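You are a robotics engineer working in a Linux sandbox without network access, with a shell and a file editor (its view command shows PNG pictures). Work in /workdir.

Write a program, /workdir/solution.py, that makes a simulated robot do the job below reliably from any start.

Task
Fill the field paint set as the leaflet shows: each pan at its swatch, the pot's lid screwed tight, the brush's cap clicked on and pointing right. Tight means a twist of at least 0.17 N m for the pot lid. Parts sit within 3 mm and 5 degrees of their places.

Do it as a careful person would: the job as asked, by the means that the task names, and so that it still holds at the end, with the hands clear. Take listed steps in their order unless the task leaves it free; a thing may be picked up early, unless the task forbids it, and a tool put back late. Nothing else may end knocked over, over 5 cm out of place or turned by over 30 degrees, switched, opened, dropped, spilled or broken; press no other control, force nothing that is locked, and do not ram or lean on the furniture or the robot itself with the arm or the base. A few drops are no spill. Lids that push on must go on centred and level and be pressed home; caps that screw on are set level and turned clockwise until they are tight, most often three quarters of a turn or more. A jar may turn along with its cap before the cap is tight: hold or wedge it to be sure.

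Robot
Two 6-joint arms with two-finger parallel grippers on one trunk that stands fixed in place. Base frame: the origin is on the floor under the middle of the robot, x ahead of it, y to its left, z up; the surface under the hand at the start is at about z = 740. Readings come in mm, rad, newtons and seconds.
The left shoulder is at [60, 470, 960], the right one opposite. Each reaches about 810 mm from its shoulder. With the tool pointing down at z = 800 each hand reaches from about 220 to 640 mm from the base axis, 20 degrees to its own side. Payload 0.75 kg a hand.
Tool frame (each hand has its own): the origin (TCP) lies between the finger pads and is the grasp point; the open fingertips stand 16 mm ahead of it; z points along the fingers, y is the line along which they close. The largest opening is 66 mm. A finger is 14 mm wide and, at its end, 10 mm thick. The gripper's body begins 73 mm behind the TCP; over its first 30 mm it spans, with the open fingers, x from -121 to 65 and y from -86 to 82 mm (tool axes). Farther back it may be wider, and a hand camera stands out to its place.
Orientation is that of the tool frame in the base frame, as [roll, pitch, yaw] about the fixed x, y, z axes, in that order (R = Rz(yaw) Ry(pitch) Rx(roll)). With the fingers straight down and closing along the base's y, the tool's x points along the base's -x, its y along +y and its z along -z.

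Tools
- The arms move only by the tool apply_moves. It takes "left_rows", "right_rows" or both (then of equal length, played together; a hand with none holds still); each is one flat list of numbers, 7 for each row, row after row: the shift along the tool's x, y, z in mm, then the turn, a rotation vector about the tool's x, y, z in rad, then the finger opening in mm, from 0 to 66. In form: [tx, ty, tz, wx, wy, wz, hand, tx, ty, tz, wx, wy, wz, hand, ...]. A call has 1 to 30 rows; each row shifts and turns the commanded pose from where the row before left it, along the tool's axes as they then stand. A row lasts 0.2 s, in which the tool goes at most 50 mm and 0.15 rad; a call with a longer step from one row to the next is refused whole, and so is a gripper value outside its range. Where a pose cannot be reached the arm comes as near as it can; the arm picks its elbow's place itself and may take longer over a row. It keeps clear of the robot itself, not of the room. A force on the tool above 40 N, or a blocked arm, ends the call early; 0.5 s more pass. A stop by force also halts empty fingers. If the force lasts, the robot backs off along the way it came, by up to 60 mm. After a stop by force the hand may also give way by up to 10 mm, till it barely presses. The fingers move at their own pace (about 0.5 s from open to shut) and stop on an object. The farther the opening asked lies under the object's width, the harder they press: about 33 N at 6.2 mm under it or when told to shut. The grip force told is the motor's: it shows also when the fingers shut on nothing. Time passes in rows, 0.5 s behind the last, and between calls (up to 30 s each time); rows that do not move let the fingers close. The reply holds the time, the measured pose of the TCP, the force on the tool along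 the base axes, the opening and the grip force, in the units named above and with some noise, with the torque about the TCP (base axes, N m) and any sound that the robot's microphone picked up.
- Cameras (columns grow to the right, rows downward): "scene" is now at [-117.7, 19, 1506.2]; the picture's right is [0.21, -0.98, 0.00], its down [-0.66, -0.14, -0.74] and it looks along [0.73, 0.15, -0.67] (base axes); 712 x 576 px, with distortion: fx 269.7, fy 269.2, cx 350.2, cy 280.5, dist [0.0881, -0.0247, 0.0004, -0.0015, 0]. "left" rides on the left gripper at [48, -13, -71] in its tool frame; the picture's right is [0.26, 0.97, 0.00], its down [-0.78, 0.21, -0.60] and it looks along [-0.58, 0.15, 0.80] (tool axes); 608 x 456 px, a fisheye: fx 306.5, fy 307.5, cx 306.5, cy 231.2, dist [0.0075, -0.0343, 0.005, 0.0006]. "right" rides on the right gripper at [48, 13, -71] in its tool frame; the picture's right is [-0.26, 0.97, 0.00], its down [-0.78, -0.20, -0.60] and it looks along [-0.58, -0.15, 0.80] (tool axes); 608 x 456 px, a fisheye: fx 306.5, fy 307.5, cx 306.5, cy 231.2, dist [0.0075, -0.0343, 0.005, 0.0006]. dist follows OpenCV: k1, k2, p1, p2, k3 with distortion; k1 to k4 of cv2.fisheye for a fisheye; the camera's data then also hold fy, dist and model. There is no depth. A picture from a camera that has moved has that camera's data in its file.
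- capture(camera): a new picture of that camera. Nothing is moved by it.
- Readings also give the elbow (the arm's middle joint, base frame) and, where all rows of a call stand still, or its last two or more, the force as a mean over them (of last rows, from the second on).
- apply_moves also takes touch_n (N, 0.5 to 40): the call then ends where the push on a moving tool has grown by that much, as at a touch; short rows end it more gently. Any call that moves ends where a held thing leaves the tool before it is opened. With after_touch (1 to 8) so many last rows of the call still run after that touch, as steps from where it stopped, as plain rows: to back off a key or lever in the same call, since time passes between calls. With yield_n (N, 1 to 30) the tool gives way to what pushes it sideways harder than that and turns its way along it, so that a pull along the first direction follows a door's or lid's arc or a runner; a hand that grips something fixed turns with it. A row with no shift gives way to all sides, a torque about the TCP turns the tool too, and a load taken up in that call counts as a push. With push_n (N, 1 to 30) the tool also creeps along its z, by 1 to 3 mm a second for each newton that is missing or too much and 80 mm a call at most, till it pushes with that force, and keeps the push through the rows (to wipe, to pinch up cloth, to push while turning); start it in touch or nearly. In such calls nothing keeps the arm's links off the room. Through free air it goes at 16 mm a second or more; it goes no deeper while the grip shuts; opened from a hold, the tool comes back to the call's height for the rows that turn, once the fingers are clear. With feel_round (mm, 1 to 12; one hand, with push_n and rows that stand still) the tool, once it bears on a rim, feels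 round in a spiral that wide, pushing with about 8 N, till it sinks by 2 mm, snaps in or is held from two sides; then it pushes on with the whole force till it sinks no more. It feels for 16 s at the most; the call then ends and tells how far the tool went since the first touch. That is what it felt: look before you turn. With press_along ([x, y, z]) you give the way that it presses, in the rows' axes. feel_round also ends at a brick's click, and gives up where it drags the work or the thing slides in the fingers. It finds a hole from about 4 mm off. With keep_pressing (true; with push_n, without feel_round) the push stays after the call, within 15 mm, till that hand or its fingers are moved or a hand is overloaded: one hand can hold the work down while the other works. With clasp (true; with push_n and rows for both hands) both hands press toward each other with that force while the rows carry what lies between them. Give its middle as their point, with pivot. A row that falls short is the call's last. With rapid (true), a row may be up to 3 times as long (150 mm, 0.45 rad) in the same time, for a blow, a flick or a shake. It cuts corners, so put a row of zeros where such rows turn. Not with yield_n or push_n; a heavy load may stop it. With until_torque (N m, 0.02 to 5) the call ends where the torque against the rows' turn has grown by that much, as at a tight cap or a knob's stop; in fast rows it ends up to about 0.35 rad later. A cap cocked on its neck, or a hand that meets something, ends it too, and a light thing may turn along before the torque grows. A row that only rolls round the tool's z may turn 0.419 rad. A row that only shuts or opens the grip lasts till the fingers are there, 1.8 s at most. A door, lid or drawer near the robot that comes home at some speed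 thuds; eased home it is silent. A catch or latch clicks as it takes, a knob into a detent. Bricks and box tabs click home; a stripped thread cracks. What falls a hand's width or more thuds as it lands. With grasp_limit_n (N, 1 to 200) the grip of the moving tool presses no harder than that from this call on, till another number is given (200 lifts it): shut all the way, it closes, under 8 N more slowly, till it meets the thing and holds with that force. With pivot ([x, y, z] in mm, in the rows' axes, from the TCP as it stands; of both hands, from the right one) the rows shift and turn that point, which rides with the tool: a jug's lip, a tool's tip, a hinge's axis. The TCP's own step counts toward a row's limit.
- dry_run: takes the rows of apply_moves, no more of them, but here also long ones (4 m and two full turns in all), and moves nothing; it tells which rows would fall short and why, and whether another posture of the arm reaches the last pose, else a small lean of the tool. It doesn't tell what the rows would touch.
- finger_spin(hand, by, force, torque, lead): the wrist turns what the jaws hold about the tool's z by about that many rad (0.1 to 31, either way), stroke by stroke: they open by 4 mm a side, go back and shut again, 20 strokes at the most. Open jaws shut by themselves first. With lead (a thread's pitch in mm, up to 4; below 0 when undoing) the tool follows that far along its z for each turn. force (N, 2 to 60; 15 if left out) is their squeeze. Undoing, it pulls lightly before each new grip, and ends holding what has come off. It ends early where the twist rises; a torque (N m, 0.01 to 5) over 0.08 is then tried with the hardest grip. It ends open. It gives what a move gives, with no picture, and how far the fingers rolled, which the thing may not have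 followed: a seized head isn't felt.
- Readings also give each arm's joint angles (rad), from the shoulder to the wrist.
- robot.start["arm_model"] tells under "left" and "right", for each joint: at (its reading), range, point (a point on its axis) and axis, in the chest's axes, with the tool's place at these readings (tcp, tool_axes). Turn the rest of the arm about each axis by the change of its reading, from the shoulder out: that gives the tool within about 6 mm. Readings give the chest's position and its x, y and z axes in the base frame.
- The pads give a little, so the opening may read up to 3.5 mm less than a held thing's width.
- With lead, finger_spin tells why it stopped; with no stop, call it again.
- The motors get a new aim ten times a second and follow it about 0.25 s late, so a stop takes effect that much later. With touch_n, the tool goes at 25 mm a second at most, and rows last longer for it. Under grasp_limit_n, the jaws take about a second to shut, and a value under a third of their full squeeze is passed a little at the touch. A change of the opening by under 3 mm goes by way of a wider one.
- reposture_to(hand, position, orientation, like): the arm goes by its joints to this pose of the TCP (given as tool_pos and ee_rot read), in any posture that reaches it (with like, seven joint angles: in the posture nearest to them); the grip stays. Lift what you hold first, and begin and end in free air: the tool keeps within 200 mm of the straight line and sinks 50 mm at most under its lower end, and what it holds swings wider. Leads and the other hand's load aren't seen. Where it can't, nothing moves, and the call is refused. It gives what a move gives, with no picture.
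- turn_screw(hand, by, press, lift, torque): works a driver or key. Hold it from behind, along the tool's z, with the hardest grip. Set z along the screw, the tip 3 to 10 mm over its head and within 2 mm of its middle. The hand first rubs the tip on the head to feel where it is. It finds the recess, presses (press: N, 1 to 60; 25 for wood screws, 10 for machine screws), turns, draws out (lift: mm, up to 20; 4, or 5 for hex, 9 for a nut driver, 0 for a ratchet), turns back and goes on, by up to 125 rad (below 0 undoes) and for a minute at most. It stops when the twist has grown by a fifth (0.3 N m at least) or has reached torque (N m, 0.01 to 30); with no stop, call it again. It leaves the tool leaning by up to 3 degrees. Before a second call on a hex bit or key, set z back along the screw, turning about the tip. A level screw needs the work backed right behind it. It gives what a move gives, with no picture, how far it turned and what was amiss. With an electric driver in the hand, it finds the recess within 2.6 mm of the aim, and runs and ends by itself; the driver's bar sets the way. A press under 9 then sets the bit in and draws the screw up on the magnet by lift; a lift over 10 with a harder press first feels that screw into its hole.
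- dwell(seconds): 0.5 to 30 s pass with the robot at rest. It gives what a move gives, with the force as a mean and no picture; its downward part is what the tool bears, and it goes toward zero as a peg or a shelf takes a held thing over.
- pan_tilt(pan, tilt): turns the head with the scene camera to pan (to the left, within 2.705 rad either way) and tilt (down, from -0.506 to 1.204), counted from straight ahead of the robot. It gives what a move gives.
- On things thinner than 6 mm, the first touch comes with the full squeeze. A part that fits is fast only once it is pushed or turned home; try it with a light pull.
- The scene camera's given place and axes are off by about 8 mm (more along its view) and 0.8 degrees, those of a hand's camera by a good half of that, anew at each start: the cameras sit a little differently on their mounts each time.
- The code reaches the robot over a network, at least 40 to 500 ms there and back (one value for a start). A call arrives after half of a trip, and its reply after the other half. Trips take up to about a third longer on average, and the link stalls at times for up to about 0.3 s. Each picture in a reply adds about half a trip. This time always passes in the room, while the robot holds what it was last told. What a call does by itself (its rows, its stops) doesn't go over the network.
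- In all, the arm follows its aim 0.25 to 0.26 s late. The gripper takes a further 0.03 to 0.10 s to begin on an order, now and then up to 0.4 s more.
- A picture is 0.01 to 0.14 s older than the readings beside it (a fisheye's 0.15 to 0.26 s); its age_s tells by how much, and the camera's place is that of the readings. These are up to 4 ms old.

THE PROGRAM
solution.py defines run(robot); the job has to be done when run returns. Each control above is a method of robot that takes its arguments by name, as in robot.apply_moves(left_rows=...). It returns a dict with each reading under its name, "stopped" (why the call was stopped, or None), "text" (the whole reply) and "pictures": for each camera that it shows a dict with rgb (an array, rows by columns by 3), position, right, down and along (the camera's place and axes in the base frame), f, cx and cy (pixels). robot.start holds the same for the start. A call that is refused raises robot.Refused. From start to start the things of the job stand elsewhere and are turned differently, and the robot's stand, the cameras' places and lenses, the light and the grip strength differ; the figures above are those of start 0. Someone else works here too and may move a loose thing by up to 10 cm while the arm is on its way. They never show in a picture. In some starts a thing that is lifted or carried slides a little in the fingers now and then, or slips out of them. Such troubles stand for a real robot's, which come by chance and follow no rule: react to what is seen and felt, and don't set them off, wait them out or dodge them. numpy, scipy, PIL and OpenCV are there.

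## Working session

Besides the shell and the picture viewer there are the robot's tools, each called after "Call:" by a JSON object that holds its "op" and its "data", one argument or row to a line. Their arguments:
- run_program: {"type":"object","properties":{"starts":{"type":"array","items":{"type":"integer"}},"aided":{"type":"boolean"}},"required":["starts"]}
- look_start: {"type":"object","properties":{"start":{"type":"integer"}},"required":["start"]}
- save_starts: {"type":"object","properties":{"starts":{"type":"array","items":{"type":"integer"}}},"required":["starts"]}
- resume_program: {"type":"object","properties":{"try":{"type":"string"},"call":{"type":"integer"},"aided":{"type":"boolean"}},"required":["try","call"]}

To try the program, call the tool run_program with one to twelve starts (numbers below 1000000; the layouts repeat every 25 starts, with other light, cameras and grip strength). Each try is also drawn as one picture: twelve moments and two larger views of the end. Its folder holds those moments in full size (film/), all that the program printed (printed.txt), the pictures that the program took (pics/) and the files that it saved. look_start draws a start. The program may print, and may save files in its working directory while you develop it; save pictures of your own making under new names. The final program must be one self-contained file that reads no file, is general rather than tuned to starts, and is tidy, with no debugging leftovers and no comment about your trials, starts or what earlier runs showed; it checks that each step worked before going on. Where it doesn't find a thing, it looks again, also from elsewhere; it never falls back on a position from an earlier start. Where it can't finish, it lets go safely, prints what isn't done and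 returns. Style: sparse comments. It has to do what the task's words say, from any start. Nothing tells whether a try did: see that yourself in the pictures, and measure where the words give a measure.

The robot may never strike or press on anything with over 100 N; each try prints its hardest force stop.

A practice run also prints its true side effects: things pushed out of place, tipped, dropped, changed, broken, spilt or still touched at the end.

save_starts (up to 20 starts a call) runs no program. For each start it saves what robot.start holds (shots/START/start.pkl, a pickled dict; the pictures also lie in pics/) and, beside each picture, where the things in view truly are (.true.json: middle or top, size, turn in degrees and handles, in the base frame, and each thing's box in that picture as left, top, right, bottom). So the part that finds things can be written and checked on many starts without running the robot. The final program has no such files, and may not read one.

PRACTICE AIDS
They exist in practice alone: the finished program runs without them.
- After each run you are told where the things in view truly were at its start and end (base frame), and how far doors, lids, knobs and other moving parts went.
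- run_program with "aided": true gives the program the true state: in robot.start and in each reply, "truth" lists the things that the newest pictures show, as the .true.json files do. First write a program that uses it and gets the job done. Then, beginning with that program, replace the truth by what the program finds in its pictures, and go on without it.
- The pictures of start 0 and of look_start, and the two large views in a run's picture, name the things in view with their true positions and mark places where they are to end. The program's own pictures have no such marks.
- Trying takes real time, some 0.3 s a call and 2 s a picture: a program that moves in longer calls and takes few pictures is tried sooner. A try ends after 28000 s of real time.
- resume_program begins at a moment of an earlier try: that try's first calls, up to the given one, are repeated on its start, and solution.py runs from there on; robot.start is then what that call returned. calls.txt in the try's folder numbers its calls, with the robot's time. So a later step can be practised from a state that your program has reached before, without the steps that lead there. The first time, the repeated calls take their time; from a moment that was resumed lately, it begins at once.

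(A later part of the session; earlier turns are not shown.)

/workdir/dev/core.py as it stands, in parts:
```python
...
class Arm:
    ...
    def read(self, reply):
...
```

Call:
{"op": "run_program", "data": {
  "starts": [436,437,438,439,440,441,442,443,444,445,446,447],
  "aided": false
}}

```text
start 436: the program ran to its end; ended at 1238 s after 524 calls; force stops 0; side effects: none; picture: runs/052_start436/film.png
truly, at the start (base frame, mm): paint set base middle [390.0, -10.0, 760.0], turned -90.0 degrees; yellow full pan middle [585.0, 16.0, 757.0], turned -81.0 degrees; orange full pan middle [506.0, -75.0, 757.0], turned -17.0 degrees; red full pan middle [578.0, 116.0, 757.0], turned -71.0 degrees; pink full pan middle [521.0, -165.0, 757.0], turned 31.0 degrees; purple full pan middle [526.0, -20.0, 757.0], turned -47.0 degrees; blue full pan middle [561.0, -106.0, 757.0], turned -70.0 degrees; teal full pan middle [520.0, 94.0, 757.0], turned -81.0 degrees; green full pan middle [585.0, -36.0, 757.0], turned -86.0 degrees; brown full pan middle [513.0, 31.0, 757.0], turned -152.0 degrees; mixing plate middle [335.0, 303.0, 754.0], turned 129.0 degrees; grey eraser middle [302.0, -229.0, 758.0], turned -84.0 degrees; water pot middle [371.0, -194.0, 771.0], turned -93.0 degrees; pocket brush middle [378.0, 149.0, 765.0], turned -90.0 degrees; pot lid middle [434.0, -257.0, 757.0], turned -158.0 degrees; brush cap middle [372.0, 214.0, 765.0], turned -90.0 degrees
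truly, at the end (base frame, mm): paint set base middle [390.0, -1.0, 760.0], turned -88.0 degrees; yellow full pan middle [420.0, 93.0, 770.0], turned -88.0 degrees; orange full pan middle [420.0, 70.0, 770.0], turned 92.0 degrees; red full pan middle [421.0, 47.0, 770.0], turned -87.0 degrees; pink full pan middle [422.0, 24.0, 770.0], turned 93.0 degrees; purple full pan middle [423.0, 1.0, 770.0], turned -87.0 degrees; blue full pan middle [425.0, -22.0, 770.0], turned -88.0 degrees; teal full pan middle [425.0, -45.0, 770.0], turned -87.0 degrees; green full pan middle [426.0, -68.0, 770.0], turned 92.0 degrees; brown full pan middle [427.0, -91.0, 770.0], turned -88.0 degrees; mixing plate middle [359.0, 57.0, 771.0], turned 92.0 degrees; grey eraser middle [363.0, -19.0, 771.0], turned -88.0 degrees; water pot middle [365.0, -77.0, 784.0], turned 135.0 degrees; pocket brush middle [321.0, -41.0, 770.0], turned -177.0 degrees; pot lid middle [365.0, -77.0, 800.0], turned -105.0 degrees; brush cap middle [322.0, -80.0, 770.0], turned -177.0 degrees
The paint set is filled.

start 437: the program ran to its end; ended at 1168 s after 494 calls; force stops 0; side effects: none; picture: runs/052_start437/film.png
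truly, at the start (base frame, mm): paint set base middle [340.0, -60.0, 760.0], turned -90.0 degrees; yellow full pan middle [535.0, -34.0, 757.0], turned -81.0 degrees; orange full pan middle [470.0, -112.0, 757.0], turned -81.0 degrees; red full pan middle [535.0, 18.0, 757.0], turned -104.0 degrees; pink full pan middle [515.0, -195.0, 757.0], turned 83.0 degrees; purple full pan middle [470.0, -60.0, 757.0], turned -104.0 degrees; blue full pan middle [535.0, -138.0, 757.0], turned -104.0 degrees; teal full pan middle [470.0, 44.0, 757.0], turned -81.0 degrees; green full pan middle [535.0, -86.0, 757.0], turned -86.0 degrees; brown full pan middle [470.0, -8.0, 757.0], turned -86.0 degrees; mixing plate middle [557.0, 131.0, 758.0], turned -83.0 degrees; grey eraser middle [464.0, -181.0, 758.0], turned 148.0 degrees; water pot middle [241.0, -249.0, 771.0], turned 14.0 degrees; pocket brush middle [328.0, 99.0, 765.0], turned -90.0 degrees; pot lid middle [443.0, -302.0, 757.0], turned -49.0 degrees; brush cap middle [322.0, 164.0, 765.0], turned -90.0 degrees
truly, at the end (base frame, mm): paint set base middle [342.0, -71.0, 760.0], turned -88.0 degrees; yellow full pan middle [372.0, 23.0, 770.0], turned -88.0 degrees; orange full pan middle [373.0, 0.0, 770.0], turned -88.0 degrees; red full pan middle [374.0, -23.0, 770.0], turned -88.0 degrees; pink full pan middle [375.0, -46.0, 770.0], turned 92.0 degrees; purple full pan middle [376.0, -69.0, 770.0], turned -88.0 degrees; blue full pan middle [376.0, -92.0, 770.0], turned -88.0 degrees; teal full pan middle [377.0, -115.0, 770.0], turned -88.0 degrees; green full pan middle [378.0, -138.0, 770.0], turned -88.0 degrees; brown full pan middle [379.0, -161.0, 770.0], turned -88.0 degrees; mixing plate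 middle [311.0, -14.0, 771.0], turned -88.0 degrees; grey eraser middle [315.0, -89.0, 771.0], turned 92.0 degrees; water pot middle [316.0, -147.0, 784.0], turned -128.0 degrees; pocket brush middle [273.0, -111.0, 770.0], turned -178.0 degrees; pot lid middle [316.0, -147.0, 800.0], turned -10.0 degrees; brush cap middle [274.0, -150.0, 770.0], turned -178.0 degrees
The paint set is filled.

start 438: the program ran to its end; ended at 1060 s after 467 calls; force stops 0; side effects: none; picture: runs/052_start438/film.png
truly, at the start (base frame, mm): paint set base middle [340.0, -60.0, 760.0], turned -90.0 degrees; yellow full pan middle [519.0, -36.0, 757.0], turned -75.0 degrees; orange full pan middle [470.0, -112.0, 757.0], turned -81.0 degrees; red full pan middle [545.0, 16.0, 757.0], turned -24.0 degrees; pink full pan middle [470.0, -164.0, 757.0], turned -86.0 degrees; purple full pan middle [470.0, -60.0, 757.0], turned -104.0 degrees; blue full pan middle [499.0, -213.0, 757.0], turned 56.0 degrees; teal full pan middle [470.0, 44.0, 757.0], turned -81.0 degrees; green full pan middle [535.0, -86.0, 757.0], turned -86.0 degrees; brown full pan middle [470.0, -8.0, 757.0], turned -86.0 degrees; mixing plate middle [411.0, 168.0, 758.0], turned -45.0 degrees; grey eraser middle [521.0, -361.0, 747.0], turned 172.0 degrees; water pot middle [347.0, -272.0, 771.0], turned 81.0 degrees; pocket brush middle [328.0, 99.0, 765.0], turned -90.0 degrees; pot lid middle [455.0, -286.0, 757.0], turned -106.0 degrees; brush cap middle [322.0, 164.0, 765.0], turned -90.0 degrees
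truly, at the end (base frame, mm): paint set base middle [343.0, -56.0, 760.0], turned -86.0 degrees; yellow full pan middle [370.0, 37.0, 770.0], turned -86.0 degrees; orange full pan middle [372.0, 15.0, 770.0], turned -86.0 degrees; red full pan middle [373.0, -8.0, 770.0], turned -86.0 degrees; pink full pan middle [375.0, -31.0, 770.0], turned -86.0 degrees; purple full pan middle [376.0, -54.0, 770.0], turned -86.0 degrees; blue full pan middle [378.0, -77.0, 770.0], turned 94.0 degrees; teal full pan middle [379.0, -100.0, 770.0], turned -87.0 degrees; green full pan middle [381.0, -123.0, 770.0], turned 94.0 degrees; brown full pan middle [383.0, -146.0, 770.0], turned -87.0 degrees; mixing plate middle [310.0, 0.0, 771.0], turned -86.0 degrees; grey eraser middle [316.0, -76.0, 771.0], turned 94.0 degrees; water pot middle [320.0, -134.0, 784.0], turned -43.0 degrees; pocket brush middle [274.0, -98.0, 770.0], turned -176.0 degrees; pot lid middle [320.0, -134.0, 800.0], turned -42.0 degrees; brush cap middle [277.0, -138.0, 770.0], turned -176.0 degrees
The paint set is filled.

start 439: the program ran to its end; ended at 1170 s after 471 calls; force stops 0; side effects: none; picture: runs/052_start439/film.png
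truly, at the start (base frame, mm): paint set base middle [381.0, -5.0, 760.0], turned -92.0 degrees; yellow full pan middle [573.0, 59.0, 757.0], turned -36.0 degrees; orange full pan middle [494.0, -108.0, 757.0], turned -142.0 degrees; red full pan middle [577.0, 123.0, 757.0], turned -169.0 degrees; pink full pan middle [547.0, -167.0, 757.0], turned 158.0 degrees; purple full pan middle [511.0, -10.0, 757.0], turned -106.0 degrees; blue full pan middle [569.0, -109.0, 757.0], turned 112.0 degrees; teal full pan middle [515.0, 94.0, 757.0], turned -83.0 degrees; green full pan middle [574.0, 17.0, 757.0], turned 80.0 degrees; brown full pan middle [513.0, 42.0, 757.0], turned -88.0 degrees; mixing plate middle [505.0, 265.0, 758.0], turned 163.0 degrees; grey eraser middle [523.0, -225.0, 758.0], turned -77.0 degrees; water pot middle [311.0, -223.0, 771.0], turned -2.0 degrees; pocket brush middle [375.0, 155.0, 765.0], turned -92.0 degrees; pot lid middle [406.0, -248.0, 757.0], turned 13.0 degrees; brush cap middle [372.0, 220.0, 765.0], turned -92.0 degrees
truly, at the end (base frame, mm): paint set base middle [377.0, 2.0, 760.0], turned -90.0 degrees; yellow full pan middle [411.0, 94.0, 770.0], turned 90.0 degrees; orange full pan middle [411.0, 71.0, 770.0], turned -90.0 degrees; red full pan middle [411.0, 48.0, 770.0], turned -90.0 degrees; pink full pan middle [411.0, 25.0, 770.0], turned -90.0 degrees; purple full pan middle [411.0, 2.0, 770.0], turned -90.0 degrees; blue full pan middle [411.0, -21.0, 770.0], turned 90.0 degrees; teal full pan middle [411.0, -43.0, 770.0], turned -90.0 degrees; green full pan middle [411.0, -67.0, 770.0], turned 90.0 degrees; brown full pan middle [411.0, -89.0, 770.0], turned -90.0 degrees; mixing plate middle [348.0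, 60.0, 771.0], turned 90.0 degrees; grey eraser middle [349.0, -15.0, 771.0], turned -90.0 degrees; water pot middle [349.0, -74.0, 784.0], turned -96.0 degrees; pocket brush middle [305.0, -36.0, 770.0], turned -180.0 degrees; pot lid middle [349.0, -74.0, 800.0], turned 102.0 degrees; brush cap middle [306.0, -75.0, 770.0], turned -180.0 degrees
The paint set is filled.

start 440: the program ran to its end; ended at 1089 s after 481 calls; force stops 0; side effects: none; picture: runs/052_start440/film.png
truly, at the start (base frame, mm): paint set base middle [391.0, -34.0, 760.0], turned -94.0 degrees; yellow full pan middle [605.0, -40.0, 757.0], turned -159.0 degrees; orange full pan middle [516.0, -95.0, 757.0], turned -85.0 degrees; red full pan middle [591.0, 30.0, 757.0], turned -108.0 degrees; pink full pan middle [513.0, -147.0, 757.0], turned -90.0 degrees; purple full pan middle [533.0, -42.0, 757.0], turned -149.0 degrees; blue full pan middle [554.0, -186.0, 757.0], turned 153.0 degrees; teal full pan middle [528.0, 61.0, 757.0], turned -85.0 degrees; green full pan middle [564.0, -131.0, 757.0], turned 106.0 degrees; brown full pan middle [524.0, 9.0, 757.0], turned -90.0 degrees; mixing plate middle [562.0, 228.0, 758.0], turned 90.0 degrees; grey eraser middle [438.0, -334.0, 752.0], turned 100.0 degrees; water pot middle [394.0, -191.0, 771.0], turned -168.0 degrees; pocket brush middle [390.0, 126.0, 765.0], turned -94.0 degrees; pot lid middle [473.0, -200.0, 757.0], turned 82.0 degrees; brush cap middle [389.0, 191.0, 765.0], turned -94.0 degrees
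truly, at the end (base frame, mm): paint set base middle [389.0, -34.0, 760.0], turned -94.0 degrees; yellow full pan middle [429.0, 55.0, 770.0], turned -94.0 degrees; orange full pan middle [428.0, 32.0, 770.0], turned -94.0 degrees; red full pan middle [426.0, 9.0, 770.0], turned -94.0 degrees; pink full pan middle [424.0, -14.0, 770.0], turned -94.0 degrees; purple full pan middle [423.0, -37.0, 770.0], turned -94.0 degrees; blue full pan middle [422.0, -60.0, 770.0], turned -94.0 degrees; teal full pan middle [420.0, -83.0, 770.0], turned -94.0 degrees; green full pan middle [418.0, -106.0, 770.0], turned 86.0 degrees; brown full pan middle [417.0, -129.0, 770.0], turned -94.0 degrees; mixing plate middle [364.0, 25.0, 771.0], turned 87.0 degrees; grey eraser middle [360.0, -49.0, 771.0], turned 86.0 degrees; water pot middle [356.0, -108.0, 784.0], turned 68.0 degrees; pocket brush middle [316.0, -67.0, 770.0], turned 176.0 degrees; pot lid middle [356.0, -108.0, 800.0], turned 143.0 degrees; brush cap middle [314.0, -107.0, 770.0], turned 176.0 degrees
The paint set is filled.

start 441: the program ran to its end; ended at 1163 s after 504 calls; force stops 0; side effects: none; picture: runs/052_start441/film.png
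truly, at the start (base frame, mm): paint set base middle [390.0, -10.0, 760.0], turned -90.0 degrees; yellow full pan middle [585.0, 16.0, 757.0], turned -81.0 degrees; orange full pan middle [514.0, -91.0, 757.0], turned -160.0 degrees; red full pan middle [585.0, 68.0, 757.0], turned -104.0 degrees; pink full pan middle [550.0, -144.0, 757.0], turned -165.0 degrees; purple full pan middle [520.0, -10.0, 757.0], turned -104.0 degrees; blue full pan middle [593.0, -194.0, 757.0], turned -22.0 degrees; teal full pan middle [506.0, 78.0, 757.0], turned -91.0 degrees; green full pan middle [572.0, -77.0, 757.0], turned -152.0 degrees; brown full pan middle [520.0, 42.0, 757.0], turned -86.0 degrees; mixing plate middle [452.0, 261.0, 758.0], turned 110.0 degrees; grey eraser middle [282.0, -223.0, 755.0], turned 107.0 degrees; water pot middle [347.0, -252.0, 771.0], turned 85.0 degrees; pocket brush middle [378.0, 149.0, 765.0], turned -90.0 degrees; pot lid middle [461.0, -259.0, 757.0], turned 118.0 degrees; brush cap middle [372.0, 214.0, 765.0], turned -90.0 degrees
truly, at the end (base frame, mm): paint set base middle [387.0, -3.0, 760.0], turned -88.0 degrees; yellow full pan middle [419.0, 90.0, 770.0], turned -88.0 degrees; orange full pan middle [420.0, 67.0, 770.0], turned -88.0 degrees; red full pan middle [420.0, 44.0, 770.0], turned -89.0 degrees; pink full pan middle [421.0, 21.0, 770.0], turned -89.0 degrees; purple full pan middle [421.0, -2.0, 770.0], turned -89.0 degrees; blue full pan middle [421.0, -25.0, 770.0], turned 91.0 degrees; teal full pan middle [422.0, -48.0, 770.0], turned -88.0 degrees; green full pan middle [423.0, -71.0, 770.0], turned -88.0 degrees; brown full pan middle [424.0, -94.0, 770.0], turned -88.0 degrees; mixing plate middle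 [357.0, 55.0, 771.0], turned 91.0 degrees; grey eraser middle [359.0, -21.0, 771.0], turned 91.0 degrees; water pot middle [361.0, -80.0, 784.0], turned -5.0 degrees; pocket brush middle [318.0, -42.0, 770.0], turned -178.0 degrees; pot lid middle [361.0, -80.0, 800.0], turned -146.0 degrees; brush cap middle [319.0, -82.0, 770.0], turned -178.0 degrees
The paint set is filled.

start 442: the program ran to its end; ended at 1082 s after 512 calls; force stops 0; side effects: none; picture: runs/052_start442/film.png
truly, at the start (base frame, mm): paint set base middle [387.0, -16.0, 760.0], turned -89.0 degrees; yellow full pan middle [582.0, 14.0, 757.0], turned -80.0 degrees; orange full pan middle [518.0, -65.0, 757.0], turned -80.0 degrees; red full pan middle [608.0, 92.0, 757.0], turned -96.0 degrees; pink full pan middle [539.0, -114.0, 757.0], turned 31.0 degrees; purple full pan middle [517.0, -13.0, 757.0], turned -103.0 degrees; blue full pan middle [558.0, -163.0, 757.0], turned -38.0 degrees; teal full pan middle [515.0, 91.0, 757.0], turned -80.0 degrees; green full pan middle [586.0, -77.0, 757.0], turned -115.0 degrees; brown full pan middle [516.0, 39.0, 757.0], turned -85.0 degrees; mixing plate middle [584.0, 262.0, 758.0], turned 65.0 degrees; grey eraser middle [377.0, -216.0, 758.0], turned -161.0 degrees; water pot middle [305.0, -197.0, 771.0], turned -159.0 degrees; pocket brush middle [372.0, 144.0, 765.0], turned -89.0 degrees; pot lid middle [441.0, -262.0, 757.0], turned -159.0 degrees; brush cap middle [365.0, 208.0, 765.0], turned -89.0 degrees
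truly, at the end (base frame, mm): paint set base middle [380.0, -6.0, 760.0], turned -86.0 degrees; yellow full pan middle [407.0, 88.0, 770.0], turned -86.0 degrees; orange full pan middle [409.0, 65.0, 770.0], turned -86.0 degrees; red full pan middle [411.0, 43.0, 770.0], turned 94.0 degrees; pink full pan middle [413.0, 20.0, 770.0], turned 94.0 degrees; purple full pan middle [414.0, -3.0, 770.0], turned -86.0 degrees; blue full pan middle [415.0, -26.0, 770.0], turned 94.0 degrees; teal full pan middle [417.0, -49.0, 770.0], turned 94.0 degrees; green full pan middle [419.0, -72.0, 770.0], turned -86.0 degrees; brown full pan middle [421.0, -95.0, 770.0], turned -86.0 degrees; mixing plate middle [348.0, 50.0, 771.0], turned -86.0 degrees; grey eraser middle [354.0, -25.0, 771.0], turned -86.0 degrees; water pot middle [358.0, -83.0, 784.0], turned 121.0 degrees; pocket brush middle [312.0, -48.0, 770.0], turned -176.0 degrees; pot lid middle [358.0, -83.0, 800.0], turned -51.0 degrees; brush cap middle [315.0, -87.0, 770.0], turned -176.0 degrees
The paint set is filled.

start 443: the program ran to its end; ended at 1018 s after 463 calls; force stops 0; side effects: none; picture: runs/052_start443/film.png
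truly, at the start (base frame, mm): paint set base middle [391.0, -15.0, 760.0], turned -93.0 degrees; yellow full pan middle [587.0, 2.0, 757.0], turned -84.0 degrees; orange full pan middle [528.0, -131.0, 757.0], turned -43.0 degrees; red full pan middle [604.0, 85.0, 757.0], turned -66.0 degrees; pink full pan middle [514.0, -185.0, 757.0], turned -15.0 degrees; purple full pan middle [539.0, -27.0, 757.0], turned -98.0 degrees; blue full pan middle [576.0, -172.0, 757.0], turned -97.0 degrees; teal full pan middle [538.0, 107.0, 757.0], turned -74.0 degrees; green full pan middle [601.0, -108.0, 757.0], turned -136.0 degrees; brown full pan middle [523.0, 31.0, 757.0], turned -89.0 degrees; mixing plate middle [560.0, 282.0, 754.0], turned -54.0 degrees; grey eraser middle [600.0, -227.0, 758.0], turned 174.0 degrees; water pot middle [363.0, -236.0, 771.0], turned 64.0 degrees; pocket brush middle [386.0, 145.0, 765.0], turned -93.0 degrees; pot lid middle [464.0, -232.0, 757.0], turned 0.0 degrees; brush cap middle [384.0, 210.0, 765.0], turned -93.0 degrees
truly, at the end (base frame, mm): paint set base middle [390.0, 2.0, 760.0], turned -91.0 degrees; yellow full pan middle [425.0, 94.0, 770.0], turned -91.0 degrees; orange full pan middle [425.0, 71.0, 770.0], turned 90.0 degrees; red full pan middle [425.0, 48.0, 770.0], turned -91.0 degrees; pink full pan middle [424.0, 24.0, 770.0], turned 89.0 degrees; purple full pan middle [424.0, 1.0, 770.0], turned -91.0 degrees; blue full pan middle [424.0, -22.0, 770.0], turned -91.0 degrees; teal full pan middle [424.0, -45.0, 770.0], turned -90.0 degrees; green full pan middle [424.0, -67.0, 770.0], turned -91.0 degrees; brown full pan middle [423.0, -90.0, 770.0], turned -90.0 degrees; mixing plate middle [363.0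, 61.0, 771.0], turned -91.0 degrees; grey eraser middle [362.0, -14.0, 771.0], turned -91.0 degrees; water pot middle [362.0, -73.0, 784.0], turned -58.0 degrees; pocket brush middle [319.0, -35.0, 770.0], turned 180.0 degrees; pot lid middle [362.0, -73.0, 800.0], turned 66.0 degrees; brush cap middle [318.0, -74.0, 770.0], turned 180.0 degrees
The paint set is filled.

start 444: the program ran to its end; ended at 1684 s after 692 calls; force stops 0; side effects: none; picture: runs/052_start444/film.png
truly, at the start (base frame, mm): paint set base middle [340.0, -60.0, 760.0], turned -90.0 degrees; yellow full pan middle [532.0, -43.0, 757.0], turned 165.0 degrees; orange full pan middle [470.0, -112.0, 757.0], turned -81.0 degrees; red full pan middle [535.0, 18.0, 757.0], turned -104.0 degrees; pink full pan middle [470.0, -164.0, 757.0], turned -86.0 degrees; purple full pan middle [470.0, -60.0, 757.0], turned -104.0 degrees; blue full pan middle [522.0, -167.0, 757.0], turned -156.0 degrees; teal full pan middle [461.0, 60.0, 757.0], turned 45.0 degrees; green full pan middle [535.0, -86.0, 757.0], turned -86.0 degrees; brown full pan middle [470.0, -8.0, 757.0], turned -86.0 degrees; mixing plate middle [519.0, 231.0, 756.0], turned -138.0 degrees; grey eraser middle [589.0, -270.0, 747.0], turned -161.0 degrees; water pot middle [310.0, -211.0, 771.0], turned 177.0 degrees; pocket brush middle [328.0, 99.0, 765.0], turned -90.0 degrees; pot lid middle [443.0, -280.0, 757.0], turned 111.0 degrees; brush cap middle [322.0, 164.0, 765.0], turned -90.0 degrees
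truly, at the end (base frame, mm): paint set base middle [347.0, -46.0, 760.0], turned -87.0 degrees; yellow full pan middle [375.0, 48.0, 770.0], turned -87.0 degrees; orange full pan middle [376.0, 24.0, 770.0], turned 93.0 degrees; red full pan middle [378.0, 1.0, 770.0], turned -87.0 degrees; pink full pan middle [379.0, -22.0, 770.0], turned -87.0 degrees; purple full pan middle [380.0, -45.0, 770.0], turned -87.0 degrees; blue full pan middle [382.0, -68.0, 770.0], turned -87.0 degrees; teal full pan middle [383.0, -90.0, 770.0], turned 93.0 degrees; green full pan middle [384.0, -114.0, 770.0], turned -87.0 degrees; brown full pan middle [386.0, -136.0, 770.0], turned -86.0 degrees; mixing plate middle [315.0, 10.0, 771.0], turned 93.0 degrees; grey eraser middle [320.0, -64.0, 771.0], turned -87.0 degrees; water pot middle [323.0, -125.0, 784.0], turned 82.0 degrees; pocket brush middle [278.0, -88.0, 770.0], turned -177.0 degrees; pot lid middle [323.0, -125.0, 800.0], turned -161.0 degrees; brush cap middle [280.0, -127.0, 770.0], turned -177.0 degrees
The paint set is filled.

start 445: the program ran to its end; ended at 1000 s after 464 calls; force stops 0; side effects: none; picture: runs/052_start445/film.png
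truly, at the start (base frame, mm): paint set base middle [342.0, 22.0, 760.0], turned -89.0 degrees; yellow full pan middle [536.0, 50.0, 757.0], turned -80.0 degrees; orange full pan middle [461.0, -42.0, 757.0], turned -155.0 degrees; red full pan middle [536.0, 102.0, 757.0], turned -103.0 degrees; pink full pan middle [522.0, -120.0, 757.0], turned 63.0 degrees; purple full pan middle [454.0, 20.0, 757.0], turned 23.0 degrees; blue full pan middle [538.0, -54.0, 757.0], turned -103.0 degrees; teal full pan middle [471.0, 127.0, 757.0], turned -80.0 degrees; green full pan middle [537.0, -2.0, 757.0], turned -85.0 degrees; brown full pan middle [471.0, 75.0, 757.0], turned -85.0 degrees; mixing plate middle [417.0, 289.0, 758.0], turned 143.0 degrees; grey eraser middle [419.0, -265.0, 755.0], turned -26.0 degrees; water pot middle [323.0, -146.0, 771.0], turned 14.0 degrees; pocket brush middle [328.0, 181.0, 765.0], turned -89.0 degrees; pot lid middle [413.0, -141.0, 757.0], turned -83.0 degrees; brush cap middle [321.0, 246.0, 765.0], turned -89.0 degrees
truly, at the end (base frame, mm): paint set base middle [340.0, 26.0, 760.0], turned -89.0 degrees; yellow full pan middle [373.0, 119.0, 770.0], turned -89.0 degrees; orange full pan middle [373.0, 96.0, 770.0], turned -89.0 degrees; red full pan middle [374.0, 73.0, 770.0], turned -89.0 degrees; pink full pan middle [374.0, 50.0, 770.0], turned 91.0 degrees; purple full pan middle [374.0, 27.0, 770.0], turned 91.0 degrees; blue full pan middle [375.0, 4.0, 770.0], turned 91.0 degrees; teal full pan middle [375.0, -19.0, 770.0], turned -89.0 degrees; green full pan middle [375.0, -42.0, 770.0], turned 91.0 degrees; brown full pan middle [376.0, -65.0, 770.0], turned -89.0 degrees; mixing plate middle [311.0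, 84.0, 771.0], turned 91.0 degrees; grey eraser middle [312.0, 9.0, 771.0], turned 91.0 degrees; water pot middle [313.0, -50.0, 784.0], turned 174.0 degrees; pocket brush middle [270.0, -12.0, 770.0], turned -179.0 degrees; pot lid middle [313.0, -50.0, 800.0], turned -101.0 degrees; brush cap middle [271.0, -51.0, 770.0], turned -179.0 degrees
The paint set is filled.

start 446: the program ran to its end; ended at 1005 s after 482 calls; force stops 0; side effects: none; picture: runs/052_start446/film.png
truly, at the start (base frame, mm): paint set base middle [374.0, -57.0, 760.0], turned -91.0 degrees; yellow full pan middle [570.0, -34.0, 757.0], turned -82.0 degrees; orange full pan middle [504.0, -111.0, 757.0], turned -82.0 degrees; red full pan middle [570.0, 18.0, 757.0], turned -105.0 degrees; pink full pan middle [480.0, -236.0, 757.0], turned 94.0 degrees; purple full pan middle [504.0, -59.0, 757.0], turned -105.0 degrees; blue full pan middle [554.0, -170.0, 757.0], turned -55.0 degrees; teal full pan middle [501.0, 76.0, 757.0], turned -32.0 degrees; green full pan middle [559.0, -115.0, 757.0], turned 115.0 degrees; brown full pan middle [505.0, -7.0, 757.0], turned -87.0 degrees; mixing plate middle [329.0, 261.0, 753.0], turned -126.0 degrees; grey eraser middle [602.0, -165.0, 758.0], turned 165.0 degrees; water pot middle [353.0, -275.0, 771.0], turned -170.0 degrees; pocket brush middle [364.0, 102.0, 765.0], turned -91.0 degrees; pot lid middle [442.0, -302.0, 757.0], turned 72.0 degrees; brush cap middle [359.0, 167.0, 765.0], turned -91.0 degrees
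truly, at the end (base frame, mm): paint set base middle [369.0, -46.0, 760.0], turned -89.0 degrees; yellow full pan middle [402.0, 46.0, 770.0], turned -89.0 degrees; orange full pan middle [403.0, 23.0, 770.0], turned -89.0 degrees; red full pan middle [403.0, 0.0, 770.0], turned -89.0 degrees; pink full pan middle [403.0, -23.0, 770.0], turned 91.0 degrees; purple full pan middle [403.0, -46.0, 770.0], turned -90.0 degrees; blue full pan middle [403.0, -69.0, 770.0], turned 91.0 degrees; teal full pan middle [403.0, -92.0, 770.0], turned -89.0 degrees; green full pan middle [403.0, -114.0, 770.0], turned -89.0 degrees; brown full pan middle [404.0, -137.0, 770.0], turned -89.0 degrees; mixing plate middle [340.0, 12.0, 771.0], turned 90.0 degrees; grey eraser middle [341.0, -64.0, 771.0], turned 90.0 degrees; water pot middle [342.0, -122.0, 784.0], turned 91.0 degrees; pocket brush middle [298.0, -84.0, 770.0], turned -179.0 degrees; pot lid middle [342.0, -122.0, 800.0], turned 157.0 degrees; brush cap middle [299.0, -123.0, 770.0], turned -179.0 degrees
The paint set is filled.

start 447: the program ran to its end; ended at 948 s after 427 calls; force stops 0; side effects: none; picture: runs/052_start447/film.png
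truly, at the start (base frame, mm): paint set base middle [385.0, -24.0, 760.0], turned -90.0 degrees; yellow full pan middle [609.0, -48.0, 757.0], turned -164.0 degrees; orange full pan middle [515.0, -76.0, 757.0], turned -81.0 degrees; red full pan middle [580.0, 54.0, 757.0], turned -104.0 degrees; pink full pan middle [505.0, -172.0, 757.0], turned 61.0 degrees; purple full pan middle [504.0, -16.0, 757.0], turned -83.0 degrees; blue full pan middle [581.0, -201.0, 757.0], turned 179.0 degrees; teal full pan middle [515.0, 80.0, 757.0], turned -81.0 degrees; green full pan middle [601.0, -97.0, 757.0], turned -83.0 degrees; brown full pan middle [515.0, 28.0, 757.0], turned -86.0 degrees; mixing plate middle [495.0, 248.0, 758.0], turned -141.0 degrees; grey eraser middle [611.0, -301.0, 758.0], turned -43.0 degrees; water pot middle [302.0, -225.0, 771.0], turned -71.0 degrees; pocket brush middle [373.0, 136.0, 765.0], turned -90.0 degrees; pot lid middle [450.0, -224.0, 757.0], turned -90.0 degrees; brush cap middle [367.0, 201.0, 765.0], turned -90.0 degrees
truly, at the end (base frame, mm): paint set base middle [380.0, -12.0, 760.0], turned -90.0 degrees; yellow full pan middle [414.0, 80.0, 770.0], turned -91.0 degrees; orange full pan middle [414.0, 57.0, 770.0], turned -90.0 degrees; red full pan middle [414.0, 34.0, 770.0], turned 90.0 degrees; pink full pan middle [414.0, 11.0, 770.0], turned 89.0 degrees; purple full pan middle [414.0, -12.0, 770.0], turned -91.0 degrees; blue full pan middle [414.0, -35.0, 770.0], turned -90.0 degrees; teal full pan middle [414.0, -57.0, 770.0], turned -90.0 degrees; green full pan middle [414.0, -81.0, 770.0], turned -90.0 degrees; brown full pan middle [414.0, -104.0, 770.0], turned -90.0 degrees; mixing plate middle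 [352.0, 47.0, 771.0], turned 90.0 degrees; grey eraser middle [352.0, -28.0, 771.0], turned 90.0 degrees; water pot middle [352.0, -87.0, 784.0], turned -156.0 degrees; pocket brush middle [309.0, -49.0, 770.0], turned 180.0 degrees; pot lid middle [352.0, -87.0, 800.0], turned 6.0 degrees; brush cap middle [309.0, -88.0, 770.0], turned 180.0 degrees
The paint set is filled.
```

```bash
cd /workdir/dev; export OMP_NUM_THREADS=1 OPENBLAS_NUM_THREADS=1
cat > m52.py <<'EOF'
import numpy as np,sys
R={
436:"390 -1 -88|420 93 770 -88|420 70 770 92|421 47 770 -87|422 24 770 93|423 1 770 -87|425 -22 770 -88|425 -45 770 -87|426 -68 770 92|427 -91 770 -88|359 57 771 92|363 -19 771 -88|365 -77 784 135|321 -41 770 -177|365 -77 800 -105|322 -80 770 -177",
437:"342 -71 -88|372 23 770 -88|373 0 770 -88|374 -23 770 -88|375 -46 770 92|376 -69 770 -88|376 -92 770 -88|377 -115 770 -88|378 -138 770 -88|379 -161 770 -88|311 -14 771 -88|315 -89 771 92|316 -147 784 -128|273 -111 770 -178|316 -147 800 -10|274 -150 770 -178",
438:"343 -56 -86|370 37 770 -86|372 15 770 -86|373 -8 770 -86|375 -31 770 -86|376 -54 770 -86|378 -77 770 94|379 -100 770 -87|381 -123 770 94|383 -146 770 -87|310 0 771 -86|316 -76 771 94|320 -134 784 -43|274 -98 770 -176|320 -134 800 -42|277 -138 770 -176",
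439:"377 2 -90|411 94 770 90|411 71 770 -90|411 48 770 -90|411 25 770 -90|411 2 770 -90|411 -21 770 90|411 -43 770 -90|411 -67 770 90|411 -89 770 -90|348 60 771 90|349 -15 771 -90|349 -74 784 -96|305 -36 770 -180|349 -74 800 102|306 -75 770 -180",
440:"389 -34 -94|429 55 770 -94|428 32 770 -94|426 9 770 -94|424 -14 770 -94|423 -37 770 -94|422 -60 770 -94|420 -83 770 -94|418 -106 770 86|417 -129 770 -94|364 25 771 87|360 -49 771 86|356 -108 784 68|316 -67 770 176|356 -108 800 143|314 -107 770 176",
441:"387 -3 -88|419 90 770 -88|420 67 770 -88|420 44 770 -89|421 21 770 -89|421 -2 770 -89|421 -25 770 91|422 -48 770 -88|423 -71 770 -88|424 -94 770 -88|357 55 771 91|359 -21 771 91|361 -80 784 -5|318 -42 770 -178|361 -80 800 -146|319 -82 770 -178",
442:"380 -6 -86|407 88 770 -86|409 65 770 -86|411 43 770 94|413 20 770 94|414 -3 770 -86|415 -26 770 94|417 -49 770 94|419 -72 770 -86|421 -95 770 -86|348 50 771 -86|354 -25 771 -86|358 -83 784 121|312 -48 770 -176|358 -83 800 -51|315 -87 770 -176",
443:"390 2 -91|425 94 770 -91|425 71 770 90|425 48 770 -91|424 24 770 89|424 1 770 -91|424 -22 770 -91|424 -45 770 -90|424 -67 770 -91|423 -90 770 -90|363 61 771 -91|362 -14 771 -91|362 -73 784 -58|319 -35 770 180|362 -73 800 66|318 -74 770 180",
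444:"347 -46 -87|375 48 770 -87|376 24 770 93|378 1 770 -87|379 -22 770 -87|380 -45 770 -87|382 -68 770 -87|383 -90 770 93|384 -114 770 -87|386 -136 770 -86|315 10 771 93|320 -64 771 -87|323 -125 784 82|278 -88 770 -177|323 -125 800 -161|280 -127 770 -177",
445:"340 26 -89|373 119 770 -89|373 96 770 -89|374 73 770 -89|374 50 770 91|374 27 770 91|375 4 770 91|375 -19 770 -89|375 -42 770 91|376 -65 770 -89|311 84 771 91|312 9 771 91|313 -50 784 174|270 -12 770 -179|313 -50 800 -101|271 -51 770 -179",
446:"369 -46 -89|402 46 770 -89|403 23 770 -89|403 0 770 -89|403 -23 770 91|403 -46 770 -90|403 -69 770 91|403 -92 770 -89|403 -114 770 -89|404 -137 770 -89|340 12 771 90|341 -64 771 90|342 -122 784 91|298 -84 770 -179|342 -122 800 157|299 -123 770 -179",
447:"380 -12 -90|414 80 770 -91|414 57 770 -90|414 34 770 90|414 11 770 89|414 -12 770 -91|414 -35 770 -90|414 -57 770 -90|414 -81 770 -90|414 -104 770 -90|352 47 771 90|352 -28 771 90|352 -87 784 -156|309 -49 770 180|352 -87 800 6|309 -88 770 180",
}
exec(open('m38.py').read().split('}\n')[-1])
EOF
timeout 60 python3 m52.py; echo; cat m38.py | sed -n '/^}/,$p'; echo; for s in 436 437 438 439 440 441 442 443 444 445 446 447; do echo "== $s"; cat ../runs/052_start$s/printed.txt | head -5; done; timeout 60 python3 lint.py 2>&1 | tail -5
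```

```text
436 max off 1.8 max turn 1.0 brush [0.1 0.6] cap [-0.2  0.3] brush-cap 39.0 lid-pot turn 120.0
437 max off 1.2 max turn 0.0 brush [0.1 0.6] cap [-0.2  0.3] brush-cap 39.0 lid-pot turn 118.0
438 max off 1.3 max turn 1.0 brush [-0.4 -0.8] cap [ 0.4 -0.6] brush-cap 40.1 lid-pot turn 1.0
439 max off 1.0 max turn 0.0 brush [ 0.5 -1. ] cap [0.2 0. ] brush-cap 39.0 lid-pot turn 198.0
440 max off 1.4 max turn 1.0 brush [0.5 0.5] cap [1.3 1.3] brush-cap 40.0 lid-pot turn 75.0
441 max off 1.4 max turn 1.0 brush [-0.9  0.7] cap [-0.2  0.3] brush-cap 40.0 lid-pot turn 219.0
442 max off 1.0 max turn 0.0 brush [-0.3  0.2] cap [-0.5  0.5] brush-cap 39.1 lid-pot turn 188.0
443 max off 1.4 max turn 1.0 brush [0.7 0.7] cap [0.4 0.3] brush-cap 39.0 lid-pot turn 124.0
444 max off 1.6 max turn 1.0 brush [ 0.8 -0.1] cap [ 0.6 -0.1] brush-cap 39.1 lid-pot turn 117.0
445 max off 0.9 max turn 0.0 brush [-0.7  0.3] cap [-1.   0.7] brush-cap 39.0 lid-pot turn 85.0
446 max off 1.3 max turn 1.0 brush [-0.7 -0.7] cap [-1.  -0.3] brush-cap 39.0 lid-pot turn 66.0
447 max off 1.0 max turn 1.0 brush [-0.5  0. ] cap [-0.8  0. ] brush-cap 39.0 lid-pot turn 162.0

}
seats=[((i-4)*23,34) for i in range(9)]+[(-58,-28),(17,-28),(76,-28),(37.5,-71),(76,-28),(76.8,-71)]
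for k,v in R.items():
    p=[np.array(x.split(),float) for x in v.split('|')]; b=p[0]; a=np.radians(b[2]); M=np.array([[np.cos(a),-np.sin(a)],[np.sin(a),np.cos(a)]])
    off=np.array([(q[:2]-b[:2])@M-s for q,s in zip(p[1:],seats)])
    ang=[(q[3]-b[2]+90)%180-90 for q in p[1:12]]
    print(k,'max off %.1f'%np.linalg.norm(off[[0,1,2,3,4,5,6,7,8,9,10,11,13]],axis=1).max(),'max turn',np.abs(ang).max(),'brush',off[12].round(1),'cap',off[14].round(1),'brush-cap %.1f'%np.linalg.norm(p[13][:2]-p[15][:2]),'lid-pot turn',(p[14][3]-p[12][3])%360)

== 436
The paint set is filled.
== 437
The paint set is filled.
== 438
The paint set is filled.
== 439
The paint set is filled.
== 440
The paint set is filled.
== 441
The paint set is filled.
== 442
The paint set is filled.
== 443
The paint set is filled.
== 444
The paint set is filled.
== 445
The paint set is filled.
== 446
The paint set is filled.
== 447
The paint set is filled.
unused ['_', 'run', 'album']
undefined []
calibrate {'album'}
long []
2350 lines
```

View /workdir/runs/052_start444/film.png

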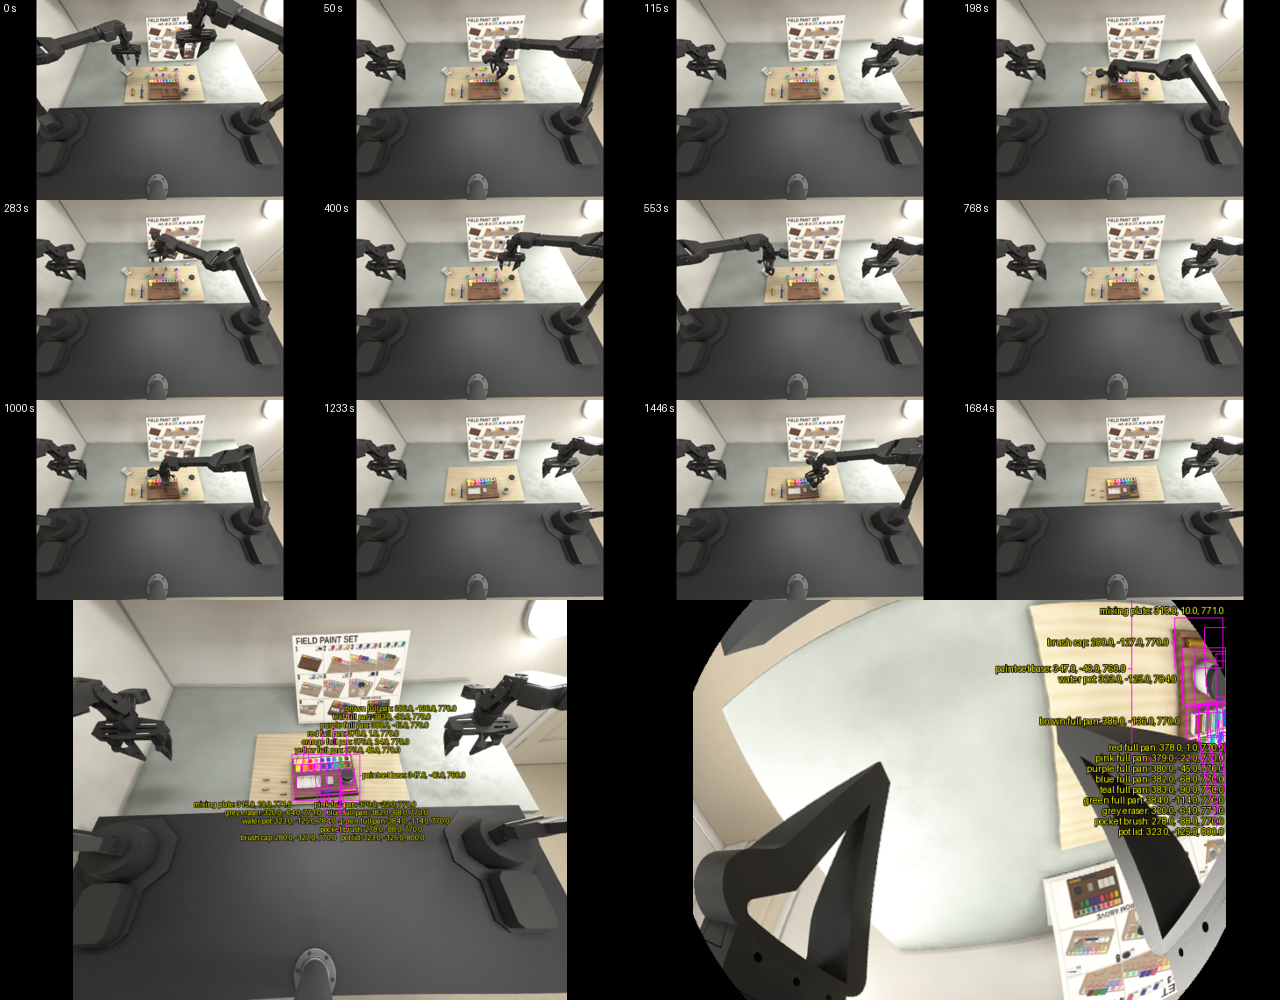

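```bash
cd /workdir/runs; ls 052_start444; head -5 052_start444/calls.txt | cut -c1-250; echo; for s in 436 437 438 439 440 441 442 443 444 445 446 447; do echo "== $s: $(grep -ci 'thud' 052_start$s/calls.txt) thud, $(grep -ci 'slip\|left the\|leaves' 052_start$s/calls.txt) slip, $(grep -ci 'click' 052_start$s/calls.txt) click, $(grep -c 'finger_spin' 052_start$s/calls.txt) spin, $(grep -c 'until_torque' 052_start$s/calls.txt) torque"; done; echo; cat 052_start4[34]*/calls.txt | sed -E 's/[-0-9.]+/N/g' | cut -c1-140 | sort | uniq -c | sort -rn | head -30
```

```text
calls.txt
film
film.png
pics
printed.txt
solution.py
1 4.2 s apply_moves
2 8.5 s apply_moves
3 8.8 s capture
4 12.2 s apply_moves
5 12.6 s capture

== 436: 0 thud, 0 slip, 0 click, 0 spin, 0 torque
== 437: 0 thud, 0 slip, 0 click, 0 spin, 0 torque
== 438: 0 thud, 0 slip, 0 click, 0 spin, 0 torque
== 439: 0 thud, 0 slip, 0 click, 0 spin, 0 torque
== 440: 0 thud, 0 slip, 0 click, 0 spin, 0 torque
== 441: 0 thud, 0 slip, 0 click, 0 spin, 0 torque
== 442: 0 thud, 0 slip, 0 click, 0 spin, 0 torque
== 443: 0 thud, 0 slip, 0 click, 0 spin, 0 torque
== 444: 0 thud, 0 slip, 0 click, 0 spin, 0 torque
== 445: 0 thud, 0 slip, 0 click, 0 spin, 0 torque
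== 446: 0 thud, 0 slip, 0 click, 0 spin, 0 torque
== 447: 0 thud, 0 slip, 0 click, 0 spin, 0 torque

   4660 N N s apply_moves
   1321 N N s capture
```

```bash
cd /workdir; sed -n '/^def run/,$p' solution.py; grep -n "^def \|^class \|    def " solution.py | sed -n '60,200p' | cut -c1-120; cat dev/mosaic.py
```

```text
def run(robot):
    job = Job(robot)
    try:
        job.set_up()
        for _ in range(3):
            job.fill()
            if any(thing.placed for thing in job.scene.things):
                job.check()
            if all(thing.done for thing in job.scene.things):
                break
    except Trouble as trouble:
        print(trouble)
    job.withdraw()
    undone = [thing for thing in job.scene.things if not thing.done]
    for thing in undone:
        state = thing.fastening if thing.placed else 'in its place'
        print(f'Not done: the {thing.name} is not {state}.', thing.trouble or '')
    if not undone:
        print('The paint set is filled.')
435:    def lag(self, q, way):
442:    def postures(self, poses):
455:    def reaches(self, *poses):
458:    def raises_shoulder(self, pose):
462:    def detour(self, poses):
468:    def path(self, q, goal, pace):
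487:    def rows_to(self, command):
494:    def go(self, *poses, pace=36.0, rest=1, touching=False):
506:    def grip(self, opening):
510:    def pause(self, rows):
513:    def learn_miss(self, aim):
520:    def play(self, rows, **options):
531:    def roll(self, angle, step, rest=1, **options):
537:    def wound_back(self, pose):
543:    def room_to_roll(self, poses):
546:    def facing(self, point, distance, rotation):
549:    def viewpoint(self, point, distance, swing=0.0, lean=0.0, roll=0.0):
559:    def look(self):
567:    def view(self, picture, q, width):
574:    def find_fingers(self, views):
609:def on_base(base, pose):
613:def nearest_side(base, pose):
621:def in_groove(base, pose):
626:def base_edges(eye):
631:def paint_masks(image):
645:def blobs(mask, least):
650:def swatch_rows(view):
672:def hidden(view, pose, filling, margin):
676:def base_from_swatches(view, rough, order, pixels, filling):
678:    def misses(x):
688:        def nearby(eye):
695:def swatches_agree(view, pose, free):
703:def filled_edges(view, pose, filling):
713:def fit_base(view, guess, filling, span):
731:def find_base(view, guess=None, filling=()):
740:def calibrate(arms, sightings):
746:    def misses(x):
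771:def level_picture(view, z):
782:def ridges(plan):
786:def colours_at(view, pose, **spans):
792:def oblongs(view, masks, size):
807:class Thing:
822:    def __init__(self):
831:    def done(self):
835:    def solid(self):
839:    def hull(self):
845:    def box(self):
850:    def turns(self):
853:    def grips(self):
860:    def grip(self, lean):
863:    def widths(self, grips):
866:    def spans(self, grips):
869:    def skew(self, grips):
872:    def squared(self, held):
880:    def update(self, fit, view):
888:    def lose(self):
892:    def corner(self, way):
895:    def tipped(self, way, inset, depth):
903:    def ways(self, scene):
906:    def arrival(self, way):
909:    def waiting(self, way):
913:    def stations(self, way):
916:    def outcomes(self):
926:    def fits_in(self, off):
931:    def fit_in_hand(self, view, held):
943:    def guises(self):
947:    def meets(self, scene):
951:    def awkwardness(self, grips):
954:    def fit(self, view, guess, spread, reaches):
958:    def looks_right(self, view, pose):
961:    def is_another(self, view, pose):
965:    def guesses(self, view, base):
988:    def settle(self, view, guess, base, likely):
993:        def resting(floor, tilt=(0, 0)):
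1012:    def leanings(self, view, guess, base):
1023:    def accepts(self, view, fit):
1029:    def find(self, view, base):
1036:def contrast(inside, around):
1042:class Pan(Thing):
1046:    def __init__(self, colour):
1052:    def ways(self, scene):
1057:    def awkwardness(self, grips):
1060:    def guises(self):
1063:    def edges(self, eye):
1066:    def is_another(self, view, pose):
1074:    def fit_in_hand(self, view, held):
1082:    def guesses(self, view, base):
1093:class Block(Thing):
1097:    def edges(self, eye):
1102:    def guesses(self, view, base):
1110:class Eraser(Block):
1115:    def guises(self):
1118:    def looks_right(self, view, pose):
1127:class Fallen(Block):
1133:    def __init__(self, size):
1137:    def ways(self, scene):
1145:    def arrival(self, way):
1149:class FallenEraser(Fallen):
1155:class FallenPan(Fallen):
1159:    def __init__(self, size):
1164:    def shows_front(self, view, end):
1168:    def looks_right(self, view, pose):
1173:class Plate(Thing):
1183:    def edges(self, eye):
1186:    def grips(self):
1192:    def widths(self, grips):
1195:    def awkwardness(self, grips):
1199:    def pattern(x, y):
1204:class Pot(Thing):
1212:    def edges(self, eye):
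1216:    def pattern(x, y):
1220:class Lid(Thing):
1227:    def ways(self, scene):
1230:    def arrival(self, way):
1233:    def outcomes(self):
1236:    def fits_in(self, off):
1239:    def meets(self, scene):
1242:    def awkwardness(self, grips):
1245:    def edges(self, eye):
1249:    def feature(plan):
1253:    def pattern(x, y):
1256:    def looks_right(self, view, pose):
1262:class ShutPot(Thing):
1270:    def grip(self, lean):
1273:    def widths(self, grips):
1276:    def edges(self, eye):
1281:    def looks_right(self, view, pose):
1285:class Rod(Thing):
1291:    def grips(self):
1295:    def ways(self, scene):
1299:    def tube_edges(solid, eye, change):
1305:class Brush(Rod):
1313:    def arrival(self, way):
1316:    def outcomes(self):
1319:    def fits_in(self, off):
1322:    def edges(self, eye):
1328:    def head_contrast(view, pose):
1336:    def settle(self, view, guess, base, likely):
1344:    def feature(plan):
1348:    def pattern(x, y):
1351:    def looks_right(self, view, pose):
import sys,glob,cv2,numpy as np
run=sys.argv[1]; a,b=int(sys.argv[2]),int(sys.argv[3]); cols=int(sys.argv[4]) if len(sys.argv)>4 else 3
fs=[f for f in sorted(glob.glob(f'/workdir/runs/{run}/pics/*.png'),key=lambda f:int(f.split('/')[-1].split('_')[0])) if a<=int(f.split('/')[-1].split('_')[0])<=b and 'scene' not in f]
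ims=[]
for f in fs:
    im=cv2.imread(f); cv2.putText(im,f.split('/')[-1],(5,20),0,0.7,(0,255,0),2); ims.append(im)
while len(ims)%cols: ims.append(np.zeros_like(ims[0]))
M=np.vstack([np.hstack(ims[i:i+cols]) for i in range(0,len(ims),cols)])
s=min(1,1850/M.shape[1],1850/M.shape[0]); cv2.imwrite('img/a.png',cv2.resize(M,None,fx=s,fy=s,interpolation=cv2.INTER_AREA)); print(len(fs))
```

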